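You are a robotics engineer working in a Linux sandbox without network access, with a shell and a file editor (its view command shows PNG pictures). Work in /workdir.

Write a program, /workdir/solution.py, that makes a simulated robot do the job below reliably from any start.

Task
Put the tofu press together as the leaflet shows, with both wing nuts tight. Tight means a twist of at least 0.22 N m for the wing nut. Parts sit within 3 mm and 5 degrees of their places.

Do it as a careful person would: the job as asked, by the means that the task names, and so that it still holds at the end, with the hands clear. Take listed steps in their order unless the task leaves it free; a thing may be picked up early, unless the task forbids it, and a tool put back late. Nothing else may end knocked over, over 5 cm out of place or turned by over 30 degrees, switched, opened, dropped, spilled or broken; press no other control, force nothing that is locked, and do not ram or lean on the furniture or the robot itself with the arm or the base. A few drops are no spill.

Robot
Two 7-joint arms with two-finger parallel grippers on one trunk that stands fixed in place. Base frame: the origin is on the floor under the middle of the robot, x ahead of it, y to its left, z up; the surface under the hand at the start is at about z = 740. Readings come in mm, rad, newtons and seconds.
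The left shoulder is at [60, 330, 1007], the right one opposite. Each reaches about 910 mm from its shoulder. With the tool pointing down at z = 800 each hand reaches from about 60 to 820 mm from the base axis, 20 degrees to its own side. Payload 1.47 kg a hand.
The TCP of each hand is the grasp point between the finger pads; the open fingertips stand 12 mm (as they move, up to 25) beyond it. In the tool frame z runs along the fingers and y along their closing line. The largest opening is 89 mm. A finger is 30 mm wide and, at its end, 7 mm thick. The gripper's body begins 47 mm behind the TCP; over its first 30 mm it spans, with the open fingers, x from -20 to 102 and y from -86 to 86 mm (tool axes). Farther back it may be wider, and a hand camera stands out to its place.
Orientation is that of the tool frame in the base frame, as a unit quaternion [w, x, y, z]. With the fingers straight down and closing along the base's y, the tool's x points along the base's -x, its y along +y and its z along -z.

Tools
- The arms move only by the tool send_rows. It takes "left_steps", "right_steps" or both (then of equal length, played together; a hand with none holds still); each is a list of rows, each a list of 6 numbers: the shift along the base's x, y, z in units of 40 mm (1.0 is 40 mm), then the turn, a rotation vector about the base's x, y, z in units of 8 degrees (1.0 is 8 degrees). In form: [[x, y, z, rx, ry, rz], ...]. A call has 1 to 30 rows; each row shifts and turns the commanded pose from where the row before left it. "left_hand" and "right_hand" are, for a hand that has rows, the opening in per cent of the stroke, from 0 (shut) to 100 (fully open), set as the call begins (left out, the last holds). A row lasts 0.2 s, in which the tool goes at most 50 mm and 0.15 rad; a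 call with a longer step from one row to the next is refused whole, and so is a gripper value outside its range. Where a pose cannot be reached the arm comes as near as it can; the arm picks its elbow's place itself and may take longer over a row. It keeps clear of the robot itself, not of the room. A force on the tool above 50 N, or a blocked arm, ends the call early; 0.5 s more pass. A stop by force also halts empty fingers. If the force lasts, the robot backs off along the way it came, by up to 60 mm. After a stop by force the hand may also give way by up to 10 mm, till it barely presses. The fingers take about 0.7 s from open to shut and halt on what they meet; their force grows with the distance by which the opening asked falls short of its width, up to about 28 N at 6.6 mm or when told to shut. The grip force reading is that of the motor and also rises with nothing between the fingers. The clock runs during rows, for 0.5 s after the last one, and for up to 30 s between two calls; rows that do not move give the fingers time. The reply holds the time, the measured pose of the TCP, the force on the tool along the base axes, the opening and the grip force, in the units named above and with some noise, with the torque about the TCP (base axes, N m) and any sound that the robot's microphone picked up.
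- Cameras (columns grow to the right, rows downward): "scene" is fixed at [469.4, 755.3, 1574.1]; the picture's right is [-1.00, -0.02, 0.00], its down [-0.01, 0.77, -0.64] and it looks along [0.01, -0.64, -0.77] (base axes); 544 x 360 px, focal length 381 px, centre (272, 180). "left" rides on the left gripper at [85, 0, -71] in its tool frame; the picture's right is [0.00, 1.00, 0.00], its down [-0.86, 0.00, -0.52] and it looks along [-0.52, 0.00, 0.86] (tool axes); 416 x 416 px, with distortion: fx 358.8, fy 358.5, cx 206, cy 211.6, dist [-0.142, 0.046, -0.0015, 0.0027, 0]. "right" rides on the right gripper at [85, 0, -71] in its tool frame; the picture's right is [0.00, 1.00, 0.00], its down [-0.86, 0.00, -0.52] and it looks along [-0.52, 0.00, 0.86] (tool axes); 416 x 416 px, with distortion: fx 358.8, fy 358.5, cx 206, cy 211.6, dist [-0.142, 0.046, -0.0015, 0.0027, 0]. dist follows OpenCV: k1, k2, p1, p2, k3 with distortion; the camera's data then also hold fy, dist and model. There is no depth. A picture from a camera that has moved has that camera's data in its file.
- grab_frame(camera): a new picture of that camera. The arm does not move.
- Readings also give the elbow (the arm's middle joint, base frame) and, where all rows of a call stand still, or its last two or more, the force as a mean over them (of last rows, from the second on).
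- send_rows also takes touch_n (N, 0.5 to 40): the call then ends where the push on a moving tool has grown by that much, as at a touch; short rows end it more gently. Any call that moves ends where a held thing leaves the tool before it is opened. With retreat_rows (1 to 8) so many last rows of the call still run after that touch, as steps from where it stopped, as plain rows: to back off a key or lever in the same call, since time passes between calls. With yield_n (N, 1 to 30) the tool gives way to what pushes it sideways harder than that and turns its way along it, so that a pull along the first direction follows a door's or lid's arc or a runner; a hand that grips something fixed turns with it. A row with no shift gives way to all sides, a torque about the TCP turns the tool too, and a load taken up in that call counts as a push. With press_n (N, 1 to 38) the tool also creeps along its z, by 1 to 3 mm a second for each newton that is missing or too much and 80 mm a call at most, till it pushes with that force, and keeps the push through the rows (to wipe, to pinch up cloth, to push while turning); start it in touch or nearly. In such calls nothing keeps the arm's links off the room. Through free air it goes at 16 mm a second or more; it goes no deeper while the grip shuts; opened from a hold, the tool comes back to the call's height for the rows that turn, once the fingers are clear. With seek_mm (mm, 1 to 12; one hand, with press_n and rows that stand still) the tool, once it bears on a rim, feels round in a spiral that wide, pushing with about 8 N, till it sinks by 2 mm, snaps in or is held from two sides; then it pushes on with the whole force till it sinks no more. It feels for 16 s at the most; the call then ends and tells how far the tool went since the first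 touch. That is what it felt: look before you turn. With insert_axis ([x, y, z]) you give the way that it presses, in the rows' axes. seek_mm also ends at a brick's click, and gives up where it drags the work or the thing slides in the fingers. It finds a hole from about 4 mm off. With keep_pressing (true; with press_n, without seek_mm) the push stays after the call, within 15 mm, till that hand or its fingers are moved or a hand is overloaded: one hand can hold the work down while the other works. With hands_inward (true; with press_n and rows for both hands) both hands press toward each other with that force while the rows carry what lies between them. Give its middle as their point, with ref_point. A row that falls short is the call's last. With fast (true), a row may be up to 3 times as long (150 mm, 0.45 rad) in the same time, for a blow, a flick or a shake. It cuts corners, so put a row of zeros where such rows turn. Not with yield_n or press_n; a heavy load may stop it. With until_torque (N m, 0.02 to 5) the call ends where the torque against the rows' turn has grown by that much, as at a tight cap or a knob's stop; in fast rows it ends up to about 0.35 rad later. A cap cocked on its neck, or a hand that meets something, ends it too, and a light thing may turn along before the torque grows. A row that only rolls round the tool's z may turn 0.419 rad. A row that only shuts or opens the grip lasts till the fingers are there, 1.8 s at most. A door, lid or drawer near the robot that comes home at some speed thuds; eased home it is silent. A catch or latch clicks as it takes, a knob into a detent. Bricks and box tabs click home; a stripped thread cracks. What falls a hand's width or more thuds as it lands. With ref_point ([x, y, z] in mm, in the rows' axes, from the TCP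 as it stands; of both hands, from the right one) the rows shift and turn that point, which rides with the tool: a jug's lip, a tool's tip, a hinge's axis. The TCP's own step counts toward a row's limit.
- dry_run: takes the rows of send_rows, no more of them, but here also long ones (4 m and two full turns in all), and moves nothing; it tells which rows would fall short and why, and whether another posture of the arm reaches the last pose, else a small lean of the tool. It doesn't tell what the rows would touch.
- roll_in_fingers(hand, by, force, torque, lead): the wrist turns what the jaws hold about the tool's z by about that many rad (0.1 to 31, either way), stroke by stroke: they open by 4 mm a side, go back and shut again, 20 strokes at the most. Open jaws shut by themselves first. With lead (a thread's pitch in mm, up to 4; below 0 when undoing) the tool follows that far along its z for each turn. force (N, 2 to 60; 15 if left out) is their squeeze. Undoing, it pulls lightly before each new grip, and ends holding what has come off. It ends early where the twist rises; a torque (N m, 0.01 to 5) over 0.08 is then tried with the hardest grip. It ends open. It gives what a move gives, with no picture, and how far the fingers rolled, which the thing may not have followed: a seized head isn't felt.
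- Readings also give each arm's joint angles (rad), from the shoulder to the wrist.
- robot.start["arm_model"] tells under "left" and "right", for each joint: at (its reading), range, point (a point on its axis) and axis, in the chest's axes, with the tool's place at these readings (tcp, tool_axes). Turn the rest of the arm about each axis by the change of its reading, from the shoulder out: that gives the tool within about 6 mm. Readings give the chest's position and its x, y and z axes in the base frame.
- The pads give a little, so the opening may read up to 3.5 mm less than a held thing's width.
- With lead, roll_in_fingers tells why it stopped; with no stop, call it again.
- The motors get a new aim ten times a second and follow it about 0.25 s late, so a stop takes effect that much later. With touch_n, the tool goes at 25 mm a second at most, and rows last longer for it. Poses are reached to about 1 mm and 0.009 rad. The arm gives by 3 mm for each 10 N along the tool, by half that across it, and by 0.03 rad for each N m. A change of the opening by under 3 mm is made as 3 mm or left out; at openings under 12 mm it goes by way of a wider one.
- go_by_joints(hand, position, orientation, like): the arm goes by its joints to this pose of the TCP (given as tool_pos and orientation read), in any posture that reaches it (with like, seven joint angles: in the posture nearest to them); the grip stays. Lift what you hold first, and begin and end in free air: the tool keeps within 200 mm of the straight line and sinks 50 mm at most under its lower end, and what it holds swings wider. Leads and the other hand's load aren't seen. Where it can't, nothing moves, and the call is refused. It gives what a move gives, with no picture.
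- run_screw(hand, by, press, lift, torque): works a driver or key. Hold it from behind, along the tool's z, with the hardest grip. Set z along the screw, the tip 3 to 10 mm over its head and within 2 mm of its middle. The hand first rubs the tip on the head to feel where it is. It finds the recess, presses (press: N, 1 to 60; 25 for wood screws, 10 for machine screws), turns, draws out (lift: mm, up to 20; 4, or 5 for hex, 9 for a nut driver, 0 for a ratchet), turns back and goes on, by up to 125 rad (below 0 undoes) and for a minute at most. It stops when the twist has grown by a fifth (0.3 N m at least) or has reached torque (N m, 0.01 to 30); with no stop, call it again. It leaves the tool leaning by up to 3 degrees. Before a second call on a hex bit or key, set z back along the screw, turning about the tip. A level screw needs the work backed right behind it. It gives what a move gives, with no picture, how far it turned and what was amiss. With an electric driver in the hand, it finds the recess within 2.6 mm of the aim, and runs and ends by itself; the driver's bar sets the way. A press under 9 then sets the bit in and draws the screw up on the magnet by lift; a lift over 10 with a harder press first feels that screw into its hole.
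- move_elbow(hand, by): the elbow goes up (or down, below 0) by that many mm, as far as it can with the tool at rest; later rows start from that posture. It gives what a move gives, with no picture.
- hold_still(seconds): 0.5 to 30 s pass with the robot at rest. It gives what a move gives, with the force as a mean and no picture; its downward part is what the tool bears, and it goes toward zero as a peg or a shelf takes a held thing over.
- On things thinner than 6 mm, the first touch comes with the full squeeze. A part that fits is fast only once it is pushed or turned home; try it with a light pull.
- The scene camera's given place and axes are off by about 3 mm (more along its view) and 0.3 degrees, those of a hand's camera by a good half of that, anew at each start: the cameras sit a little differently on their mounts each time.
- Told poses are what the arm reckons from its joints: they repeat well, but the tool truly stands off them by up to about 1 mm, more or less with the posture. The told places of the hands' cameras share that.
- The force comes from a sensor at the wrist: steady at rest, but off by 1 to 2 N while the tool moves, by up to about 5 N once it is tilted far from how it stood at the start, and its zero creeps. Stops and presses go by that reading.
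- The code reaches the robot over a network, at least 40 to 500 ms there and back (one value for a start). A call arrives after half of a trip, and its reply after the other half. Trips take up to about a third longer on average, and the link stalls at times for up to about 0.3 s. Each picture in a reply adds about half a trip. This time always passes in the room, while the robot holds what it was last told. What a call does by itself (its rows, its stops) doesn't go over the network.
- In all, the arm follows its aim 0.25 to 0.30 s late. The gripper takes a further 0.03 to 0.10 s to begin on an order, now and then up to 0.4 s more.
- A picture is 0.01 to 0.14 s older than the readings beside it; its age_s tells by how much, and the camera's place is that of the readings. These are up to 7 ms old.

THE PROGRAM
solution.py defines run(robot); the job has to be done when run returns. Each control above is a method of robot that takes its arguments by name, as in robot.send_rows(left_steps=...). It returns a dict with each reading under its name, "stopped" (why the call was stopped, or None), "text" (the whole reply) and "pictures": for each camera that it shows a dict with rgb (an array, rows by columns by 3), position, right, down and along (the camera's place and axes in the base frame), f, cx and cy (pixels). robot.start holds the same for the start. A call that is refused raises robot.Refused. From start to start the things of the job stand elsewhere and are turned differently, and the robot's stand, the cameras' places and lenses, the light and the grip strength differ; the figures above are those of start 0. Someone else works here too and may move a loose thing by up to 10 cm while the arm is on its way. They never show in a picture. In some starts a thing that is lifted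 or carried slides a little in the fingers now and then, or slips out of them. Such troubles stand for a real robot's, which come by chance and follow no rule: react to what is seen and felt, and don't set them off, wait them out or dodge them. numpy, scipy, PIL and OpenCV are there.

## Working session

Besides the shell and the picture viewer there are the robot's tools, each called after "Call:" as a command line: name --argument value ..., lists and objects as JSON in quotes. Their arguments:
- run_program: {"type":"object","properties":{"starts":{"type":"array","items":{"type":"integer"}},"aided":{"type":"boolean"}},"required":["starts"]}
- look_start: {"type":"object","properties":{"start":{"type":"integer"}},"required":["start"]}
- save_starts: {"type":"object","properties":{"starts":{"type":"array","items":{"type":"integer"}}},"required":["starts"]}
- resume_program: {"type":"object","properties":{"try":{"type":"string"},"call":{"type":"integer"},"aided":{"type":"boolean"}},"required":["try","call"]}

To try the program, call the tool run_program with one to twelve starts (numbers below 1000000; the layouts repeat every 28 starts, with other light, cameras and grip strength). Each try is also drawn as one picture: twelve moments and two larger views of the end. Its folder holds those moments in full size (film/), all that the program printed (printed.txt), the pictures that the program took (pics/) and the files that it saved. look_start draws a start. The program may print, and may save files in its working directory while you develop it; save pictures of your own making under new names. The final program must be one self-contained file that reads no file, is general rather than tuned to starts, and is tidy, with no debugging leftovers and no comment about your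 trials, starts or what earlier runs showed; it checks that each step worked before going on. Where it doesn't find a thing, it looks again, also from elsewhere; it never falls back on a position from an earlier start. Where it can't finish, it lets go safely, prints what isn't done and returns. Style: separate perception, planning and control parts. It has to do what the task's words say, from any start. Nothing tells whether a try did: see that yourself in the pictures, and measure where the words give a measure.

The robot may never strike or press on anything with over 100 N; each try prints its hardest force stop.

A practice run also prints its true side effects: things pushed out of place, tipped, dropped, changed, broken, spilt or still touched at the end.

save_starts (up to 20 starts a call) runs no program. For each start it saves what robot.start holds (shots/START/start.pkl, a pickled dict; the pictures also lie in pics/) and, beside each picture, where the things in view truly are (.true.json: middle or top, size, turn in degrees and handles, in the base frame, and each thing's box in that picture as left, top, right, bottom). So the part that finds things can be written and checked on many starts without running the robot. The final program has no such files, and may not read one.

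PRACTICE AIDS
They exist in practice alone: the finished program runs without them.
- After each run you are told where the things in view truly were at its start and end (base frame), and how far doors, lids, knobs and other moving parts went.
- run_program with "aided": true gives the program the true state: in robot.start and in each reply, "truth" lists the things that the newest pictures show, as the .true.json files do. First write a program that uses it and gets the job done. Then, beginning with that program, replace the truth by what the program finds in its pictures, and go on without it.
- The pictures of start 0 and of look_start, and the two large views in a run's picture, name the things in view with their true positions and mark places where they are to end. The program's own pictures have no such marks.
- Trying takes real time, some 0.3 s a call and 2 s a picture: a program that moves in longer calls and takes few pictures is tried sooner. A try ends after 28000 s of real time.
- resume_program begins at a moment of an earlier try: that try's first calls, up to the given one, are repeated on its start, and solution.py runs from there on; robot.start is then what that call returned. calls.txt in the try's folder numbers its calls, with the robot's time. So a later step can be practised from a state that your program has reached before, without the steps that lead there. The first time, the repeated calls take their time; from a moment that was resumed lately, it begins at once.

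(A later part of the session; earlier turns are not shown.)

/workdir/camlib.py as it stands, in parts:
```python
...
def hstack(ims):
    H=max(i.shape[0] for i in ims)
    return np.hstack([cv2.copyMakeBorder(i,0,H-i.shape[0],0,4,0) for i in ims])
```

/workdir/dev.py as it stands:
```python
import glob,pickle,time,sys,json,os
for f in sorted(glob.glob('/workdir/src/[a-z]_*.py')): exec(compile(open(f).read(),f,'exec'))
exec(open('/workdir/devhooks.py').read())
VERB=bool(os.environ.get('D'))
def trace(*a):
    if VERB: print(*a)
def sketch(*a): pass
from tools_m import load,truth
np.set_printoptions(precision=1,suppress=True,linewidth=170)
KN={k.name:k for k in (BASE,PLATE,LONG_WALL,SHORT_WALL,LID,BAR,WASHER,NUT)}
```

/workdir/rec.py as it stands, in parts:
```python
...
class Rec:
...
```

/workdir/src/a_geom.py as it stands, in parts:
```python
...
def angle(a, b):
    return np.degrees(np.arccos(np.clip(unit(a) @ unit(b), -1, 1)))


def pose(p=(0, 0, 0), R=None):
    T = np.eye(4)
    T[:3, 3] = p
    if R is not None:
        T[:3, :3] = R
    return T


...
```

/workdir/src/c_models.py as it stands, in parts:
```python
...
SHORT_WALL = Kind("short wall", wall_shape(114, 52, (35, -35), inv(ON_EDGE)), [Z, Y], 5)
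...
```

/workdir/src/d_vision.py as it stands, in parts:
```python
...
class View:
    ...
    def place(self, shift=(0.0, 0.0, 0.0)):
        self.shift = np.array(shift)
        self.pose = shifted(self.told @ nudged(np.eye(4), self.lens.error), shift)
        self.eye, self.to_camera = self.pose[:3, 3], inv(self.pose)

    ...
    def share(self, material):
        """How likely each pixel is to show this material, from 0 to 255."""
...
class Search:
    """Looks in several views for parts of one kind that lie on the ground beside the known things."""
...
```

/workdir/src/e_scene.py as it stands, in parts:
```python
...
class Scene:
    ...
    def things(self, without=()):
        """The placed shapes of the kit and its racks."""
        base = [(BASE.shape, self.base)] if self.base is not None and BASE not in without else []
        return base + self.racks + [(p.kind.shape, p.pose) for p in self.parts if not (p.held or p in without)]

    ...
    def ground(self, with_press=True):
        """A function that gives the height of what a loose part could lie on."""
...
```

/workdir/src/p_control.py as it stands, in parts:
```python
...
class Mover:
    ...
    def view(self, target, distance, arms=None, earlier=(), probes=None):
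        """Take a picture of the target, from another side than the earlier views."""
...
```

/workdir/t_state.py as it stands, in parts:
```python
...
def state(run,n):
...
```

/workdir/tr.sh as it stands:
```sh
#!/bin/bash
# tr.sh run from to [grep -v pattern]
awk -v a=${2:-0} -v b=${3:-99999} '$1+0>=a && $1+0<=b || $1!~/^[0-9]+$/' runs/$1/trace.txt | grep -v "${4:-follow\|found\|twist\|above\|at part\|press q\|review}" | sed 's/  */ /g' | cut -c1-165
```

```bash
cd /workdir && ./tr.sh 021_start7 0 32 "zzzz"; cat rec.py; cat t_state.py; cat src/d_vision.py | sed -n 215,380p
```

```text
3 base ([500.6 -51.4 773.9] 0.84 0.78 778)
29 found press bar [626.0 -51.0 762.0] q 0.86 p 0.81 n 1464
29 found drain plate [456.0 244.0 765.0] q 0.78 p 0.99 n 534
29 found long wall [546.0 244.0 787.0] q 0.75 p 0.85 n 1045
29 found long wall [626.0 244.0 787.0] q 0.69 p 0.83 n 1056
29 found pressing lid [389.0 -454.0 790.0] q 0.80 p 0.91 n 620
29 found pressing lid [420.0 -273.0 790.0] q 0.73 p 0.83 n 612
29 found short wall [474.0 -295.0 779.0] q 0.88 p 0.78 n 487
29 found short wall [625.0 -295.0 778.0] q 0.81 p 0.58 n 624
29 found nylon washer [667.0 -262.0 750.0] q 0.77 p 0.81 n 152
29 found nylon washer [327.0 -248.0 751.0] q 0.71 p 0.65 n 161
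29 found wing nut [404.0 -350.0 763.0] q 0.80 p 0.44 n 471
29 found wing nut [322.0 -44.0 746.0] q 0.62 p 0.60 n 1123
29 bases [499.9 -50.2 774.5] [500.9 -50.6 775.3] ([-0.8 -0.1 -1.7 -0.2 0.2 0.1] [1.1 -1.1 -0.4 0.0 -0.2 0.0])
29 drain plate SEAT left cost 6.5 [455.8 244.2 764.5] tilt 0.75 lean 0.75 0.08 w 58 skew 0 firm True to [500.4 -50.4 778.9] 0.08
32 confirm [-0.1 0.6 0.8 0.1 0.6 0.2] q 0.88 p 0.95 n 140
from dev import *
def stream(f):
    out=[]
    if not os.path.exists(f): return out
    with open(f,'rb') as h:
        while True:
            try: out.append(pickle.load(h))
            except EOFError: return out
def tool_of(r,side):
    w,x,y,z=r[side+'_orientation']; return pose(r[side+'_tool_pos'],Rotation.from_quat([x,y,z,w]).as_matrix())
class Rec:
    def __init__(s,run):
        s.dir=glob.glob(f'runs/{run}')[0]; s.pics={r[0]:r for r in stream(s.dir+'/pictures.pkl')}; s.fits={r[0]:r for r in stream(s.dir+'/fits.pkl')}; s.L={}
        s.err={}
        for n,r in s.fits.items():
            if n in s.pics: s.err[s.pics[n][1]]=r[2][-1]
        for n in sorted(s.pics)[:13]: s.view(n)
    def view(s,n):
        _,side,p,r,_=s.pics[n]; p=dict(p); p['rgb']=cv2.imdecode(p['rgb'],1); T=tool_of(r,side)
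        if side not in s.L: s.L[side]=Lens(p,T); s.L[side].error=s.err.get(side,np.zeros(6))
        return View(s.L[side],p,T,r[side+'_gripper_width'])
    def placed(s,n): return [(KN[k].shape,T) for k,T in s.fits[n][3]]
from rec import *
from types import SimpleNamespace
class FR:
    class Refused(Exception): pass
    def __init__(s,start): s.start=start
def state(run,n):
    st=[s for s in stream(glob.glob('runs/'+run)[0]+'/states.pkl') if s['n']<=n][-1]
    def shapes(L):
        out=[]
        for fr,h,T in L:
            s=Shape(); s.frames,s.halves=fr,h; out.append((s,T))
        return out
    sc=Scene(); m=Mover(FR(st['start']),sc)
    sc.table_z,sc.base,sc.mat,sc.racks,sc.walls,sc.unexplored=st['table_z'],st['base'],st['mat'],shapes(st['racks']),shapes(st['walls']),[]
    for k,T,i,ob,ins in st['parts']:
        p=Part(KN[k],T); p.seat,p.on_base,p.inspected=None if i is None else SEATS[i],ob,ins; sc.parts.append(p)
    for a,(e,c) in zip(m.arms,st['lens']): a.lens.error,a.lens.mat_colour=e,c
    return sc,m
    firmness = np.r_[np.repeat(np.broadcast_to(slack, len(views)) ** -2.0, 3),
                     np.diag(doubt((1.5, 1.5, 3), 0.2)) * (1 if calibrate else 1e6)]

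    def match(reach):
        blockers = [Solids(known + [(f.shape, f.pose) for f in fits if f is not fit]) for fit in fits]
        return [(i, j, EdgeMatch(fit.shape, fit.pose, view, blockers[i], reach))
                for i, fit in enumerate(fits) for j, view in enumerate(views)]

    for reach in reaches:
        matches = [m for m in match(reach) if m[2].count]
        pads = [EdgeMatch(v.pads, shifted(v.tool, v.shift), v, Solids([]), 1.5 * reach) for v in views * calibrate]
        for _ in range(3):
            H, g = belief_terms(fits, size)
            for view, edges in zip(views, pads):
                terms = edges.terms(shifted(view.tool, view.shift), 1.5 * reach) / len(views)
                H[-6:, -6:] += terms[9:-1, 9:-1]
                g[-6:] += terms[9:-1, -1]
            H[n:, n:] += np.diag(firmness)
            g[n:] -= firmness * np.concatenate([v.shift for v in views] + [views[0].lens.error * calibrate])
            for i, j, edges in matches:
                terms = edges.terms(fits[i].pose, reach)
                k = np.r_[6 * i:6 * i + 6, n + 3 * j:n + 3 * j + 3, size - 6:size]
                H[np.ix_(k, k)] += terms[:-1, :-1]
                g[k] += terms[:-1, -1]
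            step = np.linalg.solve(H, g)
            for i, fit in enumerate(fits):
                fit.pose = nudged(fit.pose, step[6 * i:6 * i + 6])
            if calibrate:
                views[0].lens.error = views[0].lens.error + step[-6:]
            for j, view in enumerate(views):
                view.place(view.shift + step[n + 3 * j:n + 3 * j + 3])
    matches, spread = match(1.5), np.linalg.inv(H)
    for i, fit in enumerate(fits):
        own = [edges for k, _, edges in matches if k == i]
        fit.count = sum(edges.count for edges in own)
        fit.quality = sum(edges.support.sum() for edges in own) / (fit.count + 10)
        fit.spread = spread[6 * i:6 * i + 6, 6 * i:6 * i + 6]
    return fits[0]


def covered(layer, view, corners):
    """The sum of a layer over the pixels that these boxes cover, in square mm at their distance."""
    spots = view.project(corners)
    low = np.clip(spots.min((0, 1)), 0, SIZE - 1).astype(int)
    high = np.clip(spots.max((0, 1)) + 2, 1, SIZE).astype(int)
    patch = layer[low[1]:high[1], low[0]:high[0]]
    if not patch.size:
        return 0.0
    mask = np.zeros(patch.shape, np.uint8)
    for box in ((spots - low).clip(-4000, 4000) * 8).astype(np.int32):
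        cv2.fillConvexPoly(mask, cv2.convexHull(box), 1, cv2.LINE_8, 3)
    return float(patch[mask > 0].sum()) * (np.linalg.norm(corners.mean((0, 1)) - view.eye) / view.lens.f) ** 2


def best_apart(positions, rotations, scores, spacing, degrees, count):
    """Indices of the best scores, leaving out those that lie much as a better one does."""
    left, chosen = np.argsort(-scores), []
    while len(left) and len(chosen) < count:
        chosen.append(left[0])
        alike = np.einsum("nij,ij->n", rotations[left], rotations[left[0]]) > 1 + 2 * np.cos(np.radians(degrees))
        left = left[~(alike & (np.linalg.norm(positions[left] - positions[left[0]], axis=1) < spacing))]
    return np.array(chosen, int)


def leaders(positions, scores, each):
    """Indices of the best scores, with at most so many from each 50 mm square."""
    cells = (positions[:, :2] // 50) @ [1, 1000]
    order = np.lexsort((-scores, cells))
    order = order[np.arange(len(order)) - np.searchsorted(cells[order], cells[order]) < each]
    return order[np.argsort(-scores[order])]


class Search:
    """Looks in several views for parts of one kind that lie on the ground beside the known things."""

    def __init__(self, kind, views, known, ground, askew=False, covered_by=()):
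        self.kind, self.views, self.ground, self.known, self.askew = kind, views, ground, known, askew
        self.layers = [v.evidence(kind.shape.colour, known) * (1 - sum(v.share(c) / 255 for c in covered_by))
                       for v in views]
        if kind.shape.colour == "white":
            for view, layer in zip(views, self.layers):
                labels = ndimage.label(ndimage.binary_opening(layer > 0, iterations=2))[0]
                largest = 12 * (kind.radius * view.lens.f / (view.eye[2] - TABLE_Z - 20)) ** 2
                layer[(np.bincount(labels.ravel()) > largest)[labels] & (labels > 0)] = 0
        self.boxes, self.attitudes = kind.shape.corners(), kind.attitudes(askew)
        self.feet = kind.corners[np.unique((kind.corners @ self.attitudes[:, 2].T).argsort(0)[:4])]

    def rest_height(self, spots, R):
        feet = self.feet @ R.T
        return (self.ground(spots[..., None, :] + feet[:, :2]) - feet[:, 2]).max(-1)

    def cover(self, T, layers=None):
        placed = apply(T, self.boxes)
        return sum(covered(layer, v, placed) for v, layer in zip(self.views, layers or self.layers))

    def spots(self, low, high):
        """Places between low and high where the views show something of the part's colour."""
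        axes = [np.arange(a, b + 1, self.kind.step) for a, b in zip(low, high)]
        spots = np.stack(np.meshgrid(*axes), -1).reshape(-1, 2)
        grown = [cv2.dilate(layer, np.ones((7, 7), np.uint8)) for layer in self.layers]
        lifts = np.unique(np.round(-(self.feet @ self.attitudes[:, 2].T).min(0) / 8) * 8)
        heat = np.max([sum(v.at(g, np.c_[spots, self.ground(spots) + lift]) for v, g in zip(self.views, grown))
                       for lift in lifts], 0)
        return spots[np.argsort(-heat)[:min(500000 // len(self.attitudes), (heat > 0.5).sum())]]

    def guesses(self, spots, count):
        """Rough poses over these spots that cover the most evidence, no one place getting all of them."""
        kind = self.kind
        at = np.vstack([np.c_[spots, self.rest_height(spots, R)] for R in self.attitudes])
        R, scores = np.repeat(self.attitudes, len(spots), 0), 0
        order = np.random.default_rng(0).permutation(len(kind.skin))
        for probes, each, keep in ((order[:8], 2500, 20000), (order[8:70], 400, 3000)):
            points = at[:, None] + 0.85 * kind.skin[probes] @ R.transpose(0, 2, 1)
            scores = scores + sum(v.at(layer, points).sum(1) for v, layer in zip(self.views, self.layers))
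            best = leaders(at, scores, each)[:keep]
            at, R, scores = at[best], R[best], scores[best]
        best = best_apart(at, R, scores, 1.5 * kind.step, min(25, 700 / kind.radius), 600)
        best = best[leaders(at[best], scores[best], 40)[:200]]
        at, R = at[best], R[best]
        scores = np.array([self.cover(pose(p, r)) for p, r in zip(at, R)])
        best = best_apart(at, R, scores, max(3 * kind.step, 0.4 * kind.radius), 35, 60)
        best = best[leaders(at[best], scores[best], 5 if kind.small else 2)[:count]]
        return [pose(at[i], R[i]) for i in best if scores[i] > 0]

    def climb(self, T):
        """Slide and turn a pose on the ground to where it covers the most evidence."""
        best, size = self.cover(T), float(self.kind.step)
        for _ in range(25):
            before = best
            long = unit(T[:3, 0] * [1, 1, 0] + 1e-6 * X)
            for way in (np.r_[long, 0, 0, 0], np.r_[np.cross(Z, long), 0, 0, 0], np.r_[0, 0, 0, Z / self.kind.radius]):
                for sign in (1, -1):
                    trial = nudged(T, sign * size * way)
                    trial[2, 3] = self.rest_height(trial[:2, 3], trial[:3, :3])
                    score = self.cover(trial)
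                    if score > best:
                        T, best = trial, score
                        break
            size /= 2 if best == before else 1
            if size < 0.7:
                break
        return T

    def examine(self, guess):
        """The fit near a guess, with how purely it covers evidence."""
        shape = self.kind.shape
        views = [v for v in self.views if v.at(v.lens.valid, apply(guess, self.kind.skin)).mean() > 0.2]
        tilt = 1 if np.abs(guess[2, :3]).max() > 0.999 and not (self.kind.small or self.askew) else 10
        views = views or self.views
        rough = adjust([Fit(shape, guess, doubt((5, 5, 0.3 * tilt), (tilt, tilt, 10)))], views, self.known, (6, 4))
        fit = adjust([Fit(shape, rough.pose, doubt((5, 5, 2), 10))], views, self.known, (4, 3, 2, 2))
        fit.purity = self.purity(fit.pose)
        return fit

    def purity(self, T):
        """How far the pixels that a part at T would cover have its colour, from -1 to 1."""
        return self.cover(T) / (self.cover(T, [np.abs(layer) for layer in self.layers]) + 120)

    def run(self, low, high, count=10):
        """The fits found between low and high, the best borne out first."""
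        spots = self.spots(low, high)
        fits = [self.examine(self.climb(T)) for T in self.guesses(spots, count)] if len(spots) else []
        fits = [f for f in fits if f.purity > 0.1 and f.count > 25]
        return sorted(fits, key=lambda f: -f.quality)
```

```bash
cd /workdir && cat > tmp/s7.py <<'EOF'
from t_state import *
run='021_start7'
R=Rec(run); sc,m=state(run,30)
ns=[n for n in sorted(R.pics) if n<=29]
print([(n,R.pics[n][1]) for n in ns])
V={n:R.view(n) for n in ns}
for a in m.arms: R.L[a.side].error=a.lens.error
for v in V.values(): v.place()
right=[V[n] for n in ns if R.pics[n][1]=='right']
zone=right[-3:]
sc.racks=[]
known=sc.things()+sc.walls
s=Search(SHORT_WALL,zone,known,sc.ground())
for perch in SHORT_WALL.perches:
    g=sc.ground()
    s=Search(SHORT_WALL,zone,known,lambda sp:g(sp)+perch)
    for f in s.run(np.array([300,-560]),np.array([760,-60]),10): print(perch,f.pose[:3,3].round(),round(angle(f.pose[:3,2],Z)),'%.2f %.2f %d'%(f.quality,f.purity,f.count))
cv2.imwrite('tmp/m.png',np.hstack([cv2.resize(v.image[...,::-1].astype(np.uint8),None,fx=1.5,fy=1.5) for v in zone]))
EOF
PYTHONPATH=$PYTHONPATH:/workdir python tmp/s7.py; sed -n 1,110p src/d_vision.py
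```

```text
[(3, 'left'), (6, 'right'), (8, 'right'), (10, 'right'), (12, 'right'), (14, 'right'), (16, 'right'), (19, 'left'), (21, 'left'), (23, 'left'), (25, 'left'), (27, 'left'), (29, 'left')]
0 [ 550. -295.  779.] 0 0.79 0.39 604
0 [ 550. -295.  779.] 0 0.79 0.39 604
# ======================================================================================
# Perception: pictures, material colours, fitting shapes to edges, searching for parts.
# ======================================================================================
# Colours of the materials against the mat's: log(R/G), log(G/B), log(G); middles and spreads.
SWATCHES = {
    "mat": [((0.00, 0.00, -0.05), (0.04, 0.03, 0.25)), ((0.00, 0.04, -0.7), (0.05, 0.05, 0.3))],
    "table": [((0.35, 0.00, -0.15), (0.02, 0.025, 0.22)), ((0.35, 0.02, -0.7), (0.03, 0.035, 0.25))],
    "dark": [((0.49, -0.01, -0.35), (0.04, 0.04, 0.2)), ((0.51, 0.12, -1.15), (0.07, 0.07, 0.25))],
    "light": [((0.44, 0.28, -0.25), (0.035, 0.05, 0.22)), ((0.35, 0.15, 0.35), (0.06, 0.04, 0.15))],
    "brass": [((0.33, 0.9, -0.8), (0.13, 0.22, 0.35)), ((0.39, 0.52, 0.05), (0.05, 0.08, 0.22)),
              ((0.29, 0.35, 0.35), (0.06, 0.05, 0.18)), ((0.18, 0.55, -0.55), (0.1, 0.13, 0.25))],
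    "white": [((0.21, -0.17, 0.5), (0.03, 0.04, 0.18)), ((0.21, -0.1, 0.0), (0.045, 0.04, 0.25))],
    "black": [((0.26, -0.11, -1.15), (0.035, 0.045, 0.3))],
}
SIZE = 480
CENTRE = SIZE / 2


class Lens:
    """A hand's camera: how to straighten its pictures, and how it truly sits on the tool."""

    def __init__(self, picture, tool):
        self.f = float(picture["f"])
        told = np.array([[self.f, 0, picture["cx"]], [0, picture.get("fy", self.f), picture["cy"]], [0, 0, 1]])
        ideal = np.array([[self.f, 0, CENTRE], [0, self.f, CENTRE], [0, 0, 1]])
        bend = np.array(picture.get("dist", np.zeros(5)), float)
        self.maps = cv2.initUndistortRectifyMap(told, bend, None, ideal, (SIZE, SIZE), cv2.CV_32FC1)
        rows, columns = picture["rgb"].shape[:2]
        self.valid = (self.maps[0] > 3) & (self.maps[0] < columns - 4) & (self.maps[1] > 3) & (self.maps[1] < rows - 4)
        self.mount = inv(tool) @ self.told_pose(picture)
        self.error = np.zeros(6)
        self.mat_colour = np.array([118.0, 143.0, 113.0])

    @staticmethod
    def told_pose(picture):
        return pose(picture["position"], orthonormal(np.array([picture[k] for k in ("right", "down", "along")]).T))

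    def balance(self, rgb):
        """The mat's colour in this picture, or as last seen."""
        r, g, b = small = rgb[::4, ::4].reshape(-1, 3).T + 4.0
        green = (g > 1.08 * r) & (g > b) & (g > 50) & (b > 0.72 * r)
        if green.sum() > 300:
            self.mat_colour = np.median(small[:, green], 1)
        return self.mat_colour


class View:
    """One straightened picture, with the place of its camera, of the fingers in it and of the other hand."""

    def __init__(self, lens, picture, tool, width, other_hand=()):
        self.lens, self.told, self.tool = lens, Lens.told_pose(picture), tool
        self.fingers, self.pads = (finger_shape(width), tool), pad_outline(width)
        self.hands = [self.fingers, *other_hand]
        self.balance = lens.balance(picture["rgb"])
        self.image = cv2.remap(picture["rgb"].astype(np.float32), *lens.maps, cv2.INTER_CUBIC).clip(0, 255)
        self.shares = {}
        self.place()

    def place(self, shift=(0.0, 0.0, 0.0)):
        self.shift = np.array(shift)
        self.pose = shifted(self.told @ nudged(np.eye(4), self.lens.error), shift)
        self.eye, self.to_camera = self.pose[:3, 3], inv(self.pose)

    def project(self, points):
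        c = apply(self.to_camera, points)
        return CENTRE + self.lens.f * c[..., :2] / np.maximum(c[..., 2:], 5)

    def at(self, layer, points):
        """A layer's values where these points show; the layer's corner value stands for outside."""
        u = np.clip(self.project(points) + 0.5, 0, SIZE - 1).astype(int)
        return layer[u[..., 1], u[..., 0]]

    def share(self, material):
        """How likely each pixel is to show this material, from 0 to 255."""
        if not self.shares:
            logs = np.log((cv2.GaussianBlur(self.image, (0, 0), 0.7) + 4) / self.balance.astype(np.float32))
            tones = [logs[..., 0] - logs[..., 1], logs[..., 1] - logs[..., 2], logs[..., 1]]
            odds = {name: sum((1 + sum(((t - m) / s) ** 2 for t, m, s in zip(tones, middle, spread)) / 6) ** -4.5
                              / float(np.prod(spread) * len(swatches)) for middle, spread in swatches)
                    for name, swatches in SWATCHES.items()}
            total = sum(odds.values()) + 1e-3
            self.shares.update({name: (255 * o / total * self.lens.valid).astype(np.uint8) for name, o in odds.items()})
        return self.shares[material]

    def outline(self, placed, grow=0):
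        """The pixels that these placed shapes cover."""
        mask = np.zeros((SIZE, SIZE), np.uint8)
        for shape, T in placed:
            for corners in self.project(apply(T, shape.corners())):
                hull = cv2.convexHull((corners.clip(-4000, 4000) * 8).astype(np.int32))
                cv2.fillConvexPoly(mask, hull, 1, cv2.LINE_8, 3)
        return (cv2.dilate(mask, np.ones((2 * grow + 1,) * 2, np.uint8)) if grow else mask) > 0

    def evidence(self, material, known):
        """For each pixel, from -1 to 1, whether it shows a not yet known thing of this material."""
        share = self.share(material).astype(np.float32)
        if material == "brass":
            share = share + 0.3 * self.share("light")
        elif material == "light":
            share = share + 0.5 * self.share("brass")
        layer = (share / 127.5 - 1).astype(np.float32)
        others = self.outline([(s, T) for s, T in known if s.colour not in (material, None)], 1)
        layer[others] = np.clip(layer[others], -0.3, 0.3 if material == "brass" else 1)
        layer[self.outline([(s, T) for s, T in known if s.colour in (material, None)] + [self.fingers], 2)] = 0
        return layer * self.lens.valid


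class EdgeMatch:
    """The edges of a placed shape that a view should show, each paired with an edge in the picture."""
```

View /workdir/tmp/m.png

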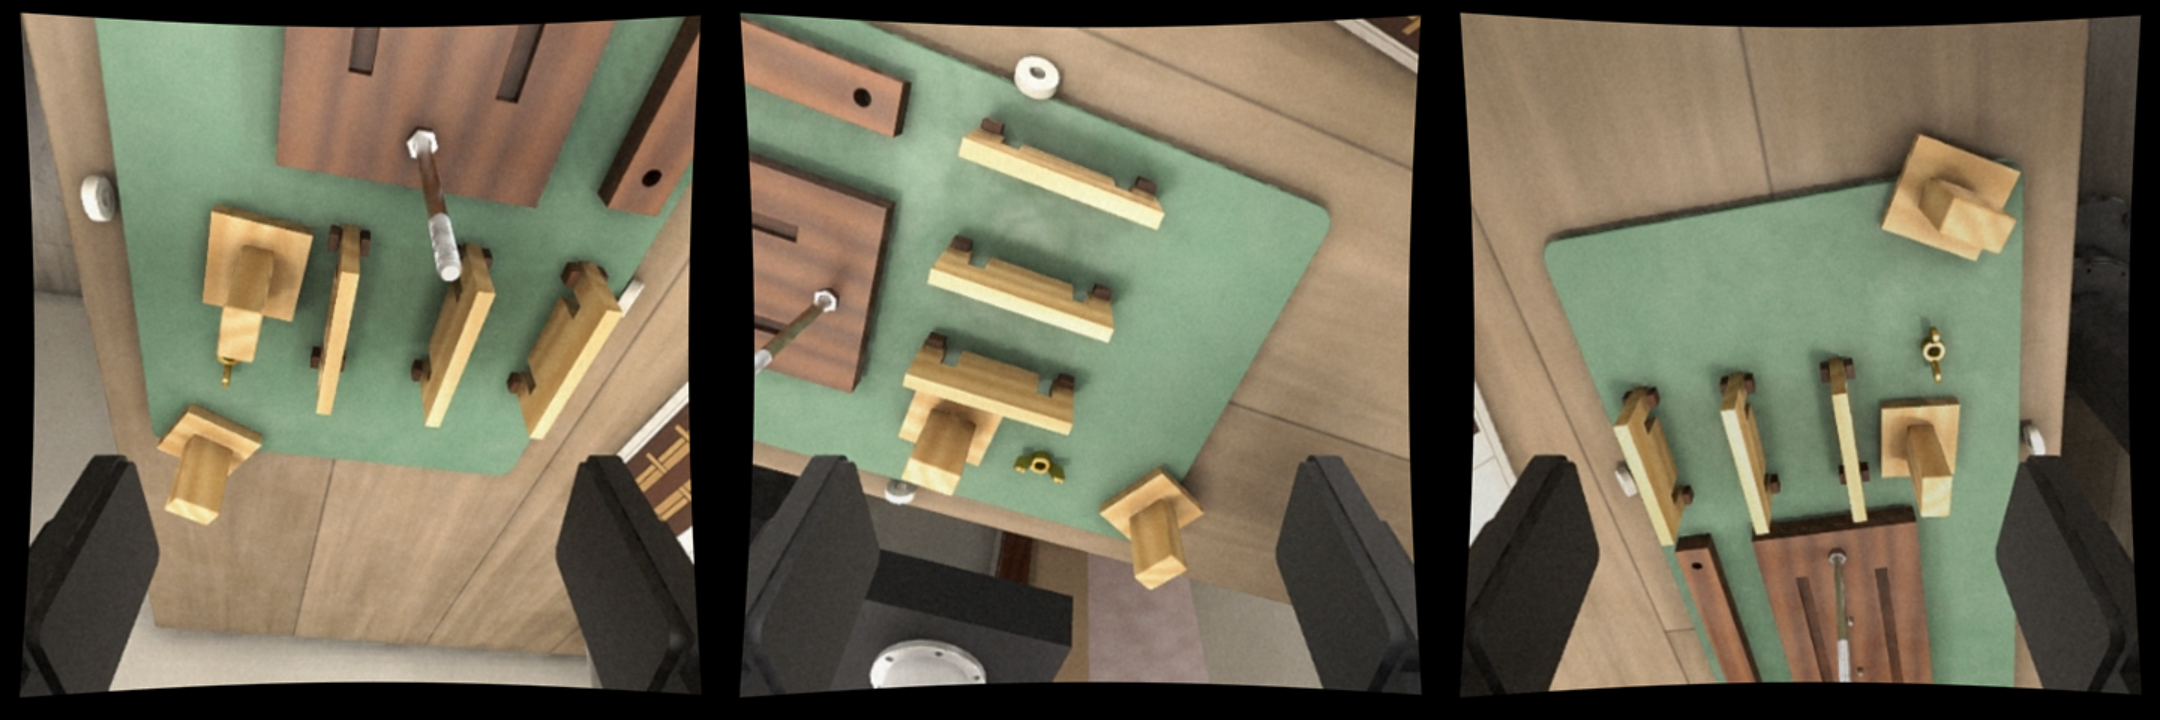

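```bash
cd /workdir && cat >> tmp/s7.py <<'EOF'
cols=dict(mat=(0,160,0),table=(150,150,150),dark=(30,30,140),light=(0,220,255),brass=(255,0,255),white=(255,255,255),black=(60,30,0))
ims=[]
for v in zone:
    im=sum(v.share(k)[...,None]/255*np.array(c) for k,c in cols.items()); ims.append(cv2.resize(im.astype(np.uint8),None,fx=1.4,fy=1.4))
cv2.imwrite('tmp/m.png',np.hstack(ims))
print([v.balance for v in zone])
v=zone[1]
for p in [(185,205),(195,198),(212,122),(215,112),(170,262),(175,252)]:
    c=np.log((v.image[p[1],p[0]]+4)/v.balance); print(p,v.image[p[1],p[0]].round(),(c[0]-c[1]).round(2),(c[1]-c[2]).round(2),c[1].round(2))
EOF
PYTHONPATH=$PYTHONPATH:/workdir python tmp/s7.py
```

```text
[(3, 'left'), (6, 'right'), (8, 'right'), (10, 'right'), (12, 'right'), (14, 'right'), (16, 'right'), (19, 'left'), (21, 'left'), (23, 'left'), (25, 'left'), (27, 'left'), (29, 'left')]
0 [ 550. -295.  779.] 0 0.79 0.39 604
0 [ 550. -295.  779.] 0 0.79 0.39 604
[array([122., 148., 119.]), array([142., 168., 138.]), array([134., 160., 131.])]
(185, 205) [145. 154. 124.] 0.11 0.02 -0.06
(195, 198) [250. 241. 185.] 0.21 0.06 0.38
(212, 122) [250. 244. 195.] 0.19 0.02 0.39
(215, 112) [250. 230. 176.] 0.25 0.07 0.33
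(170, 262) [176. 145.  93.] 0.36 0.23 -0.12
(175, 252) [157. 125.  74.] 0.39 0.3 -0.26
```

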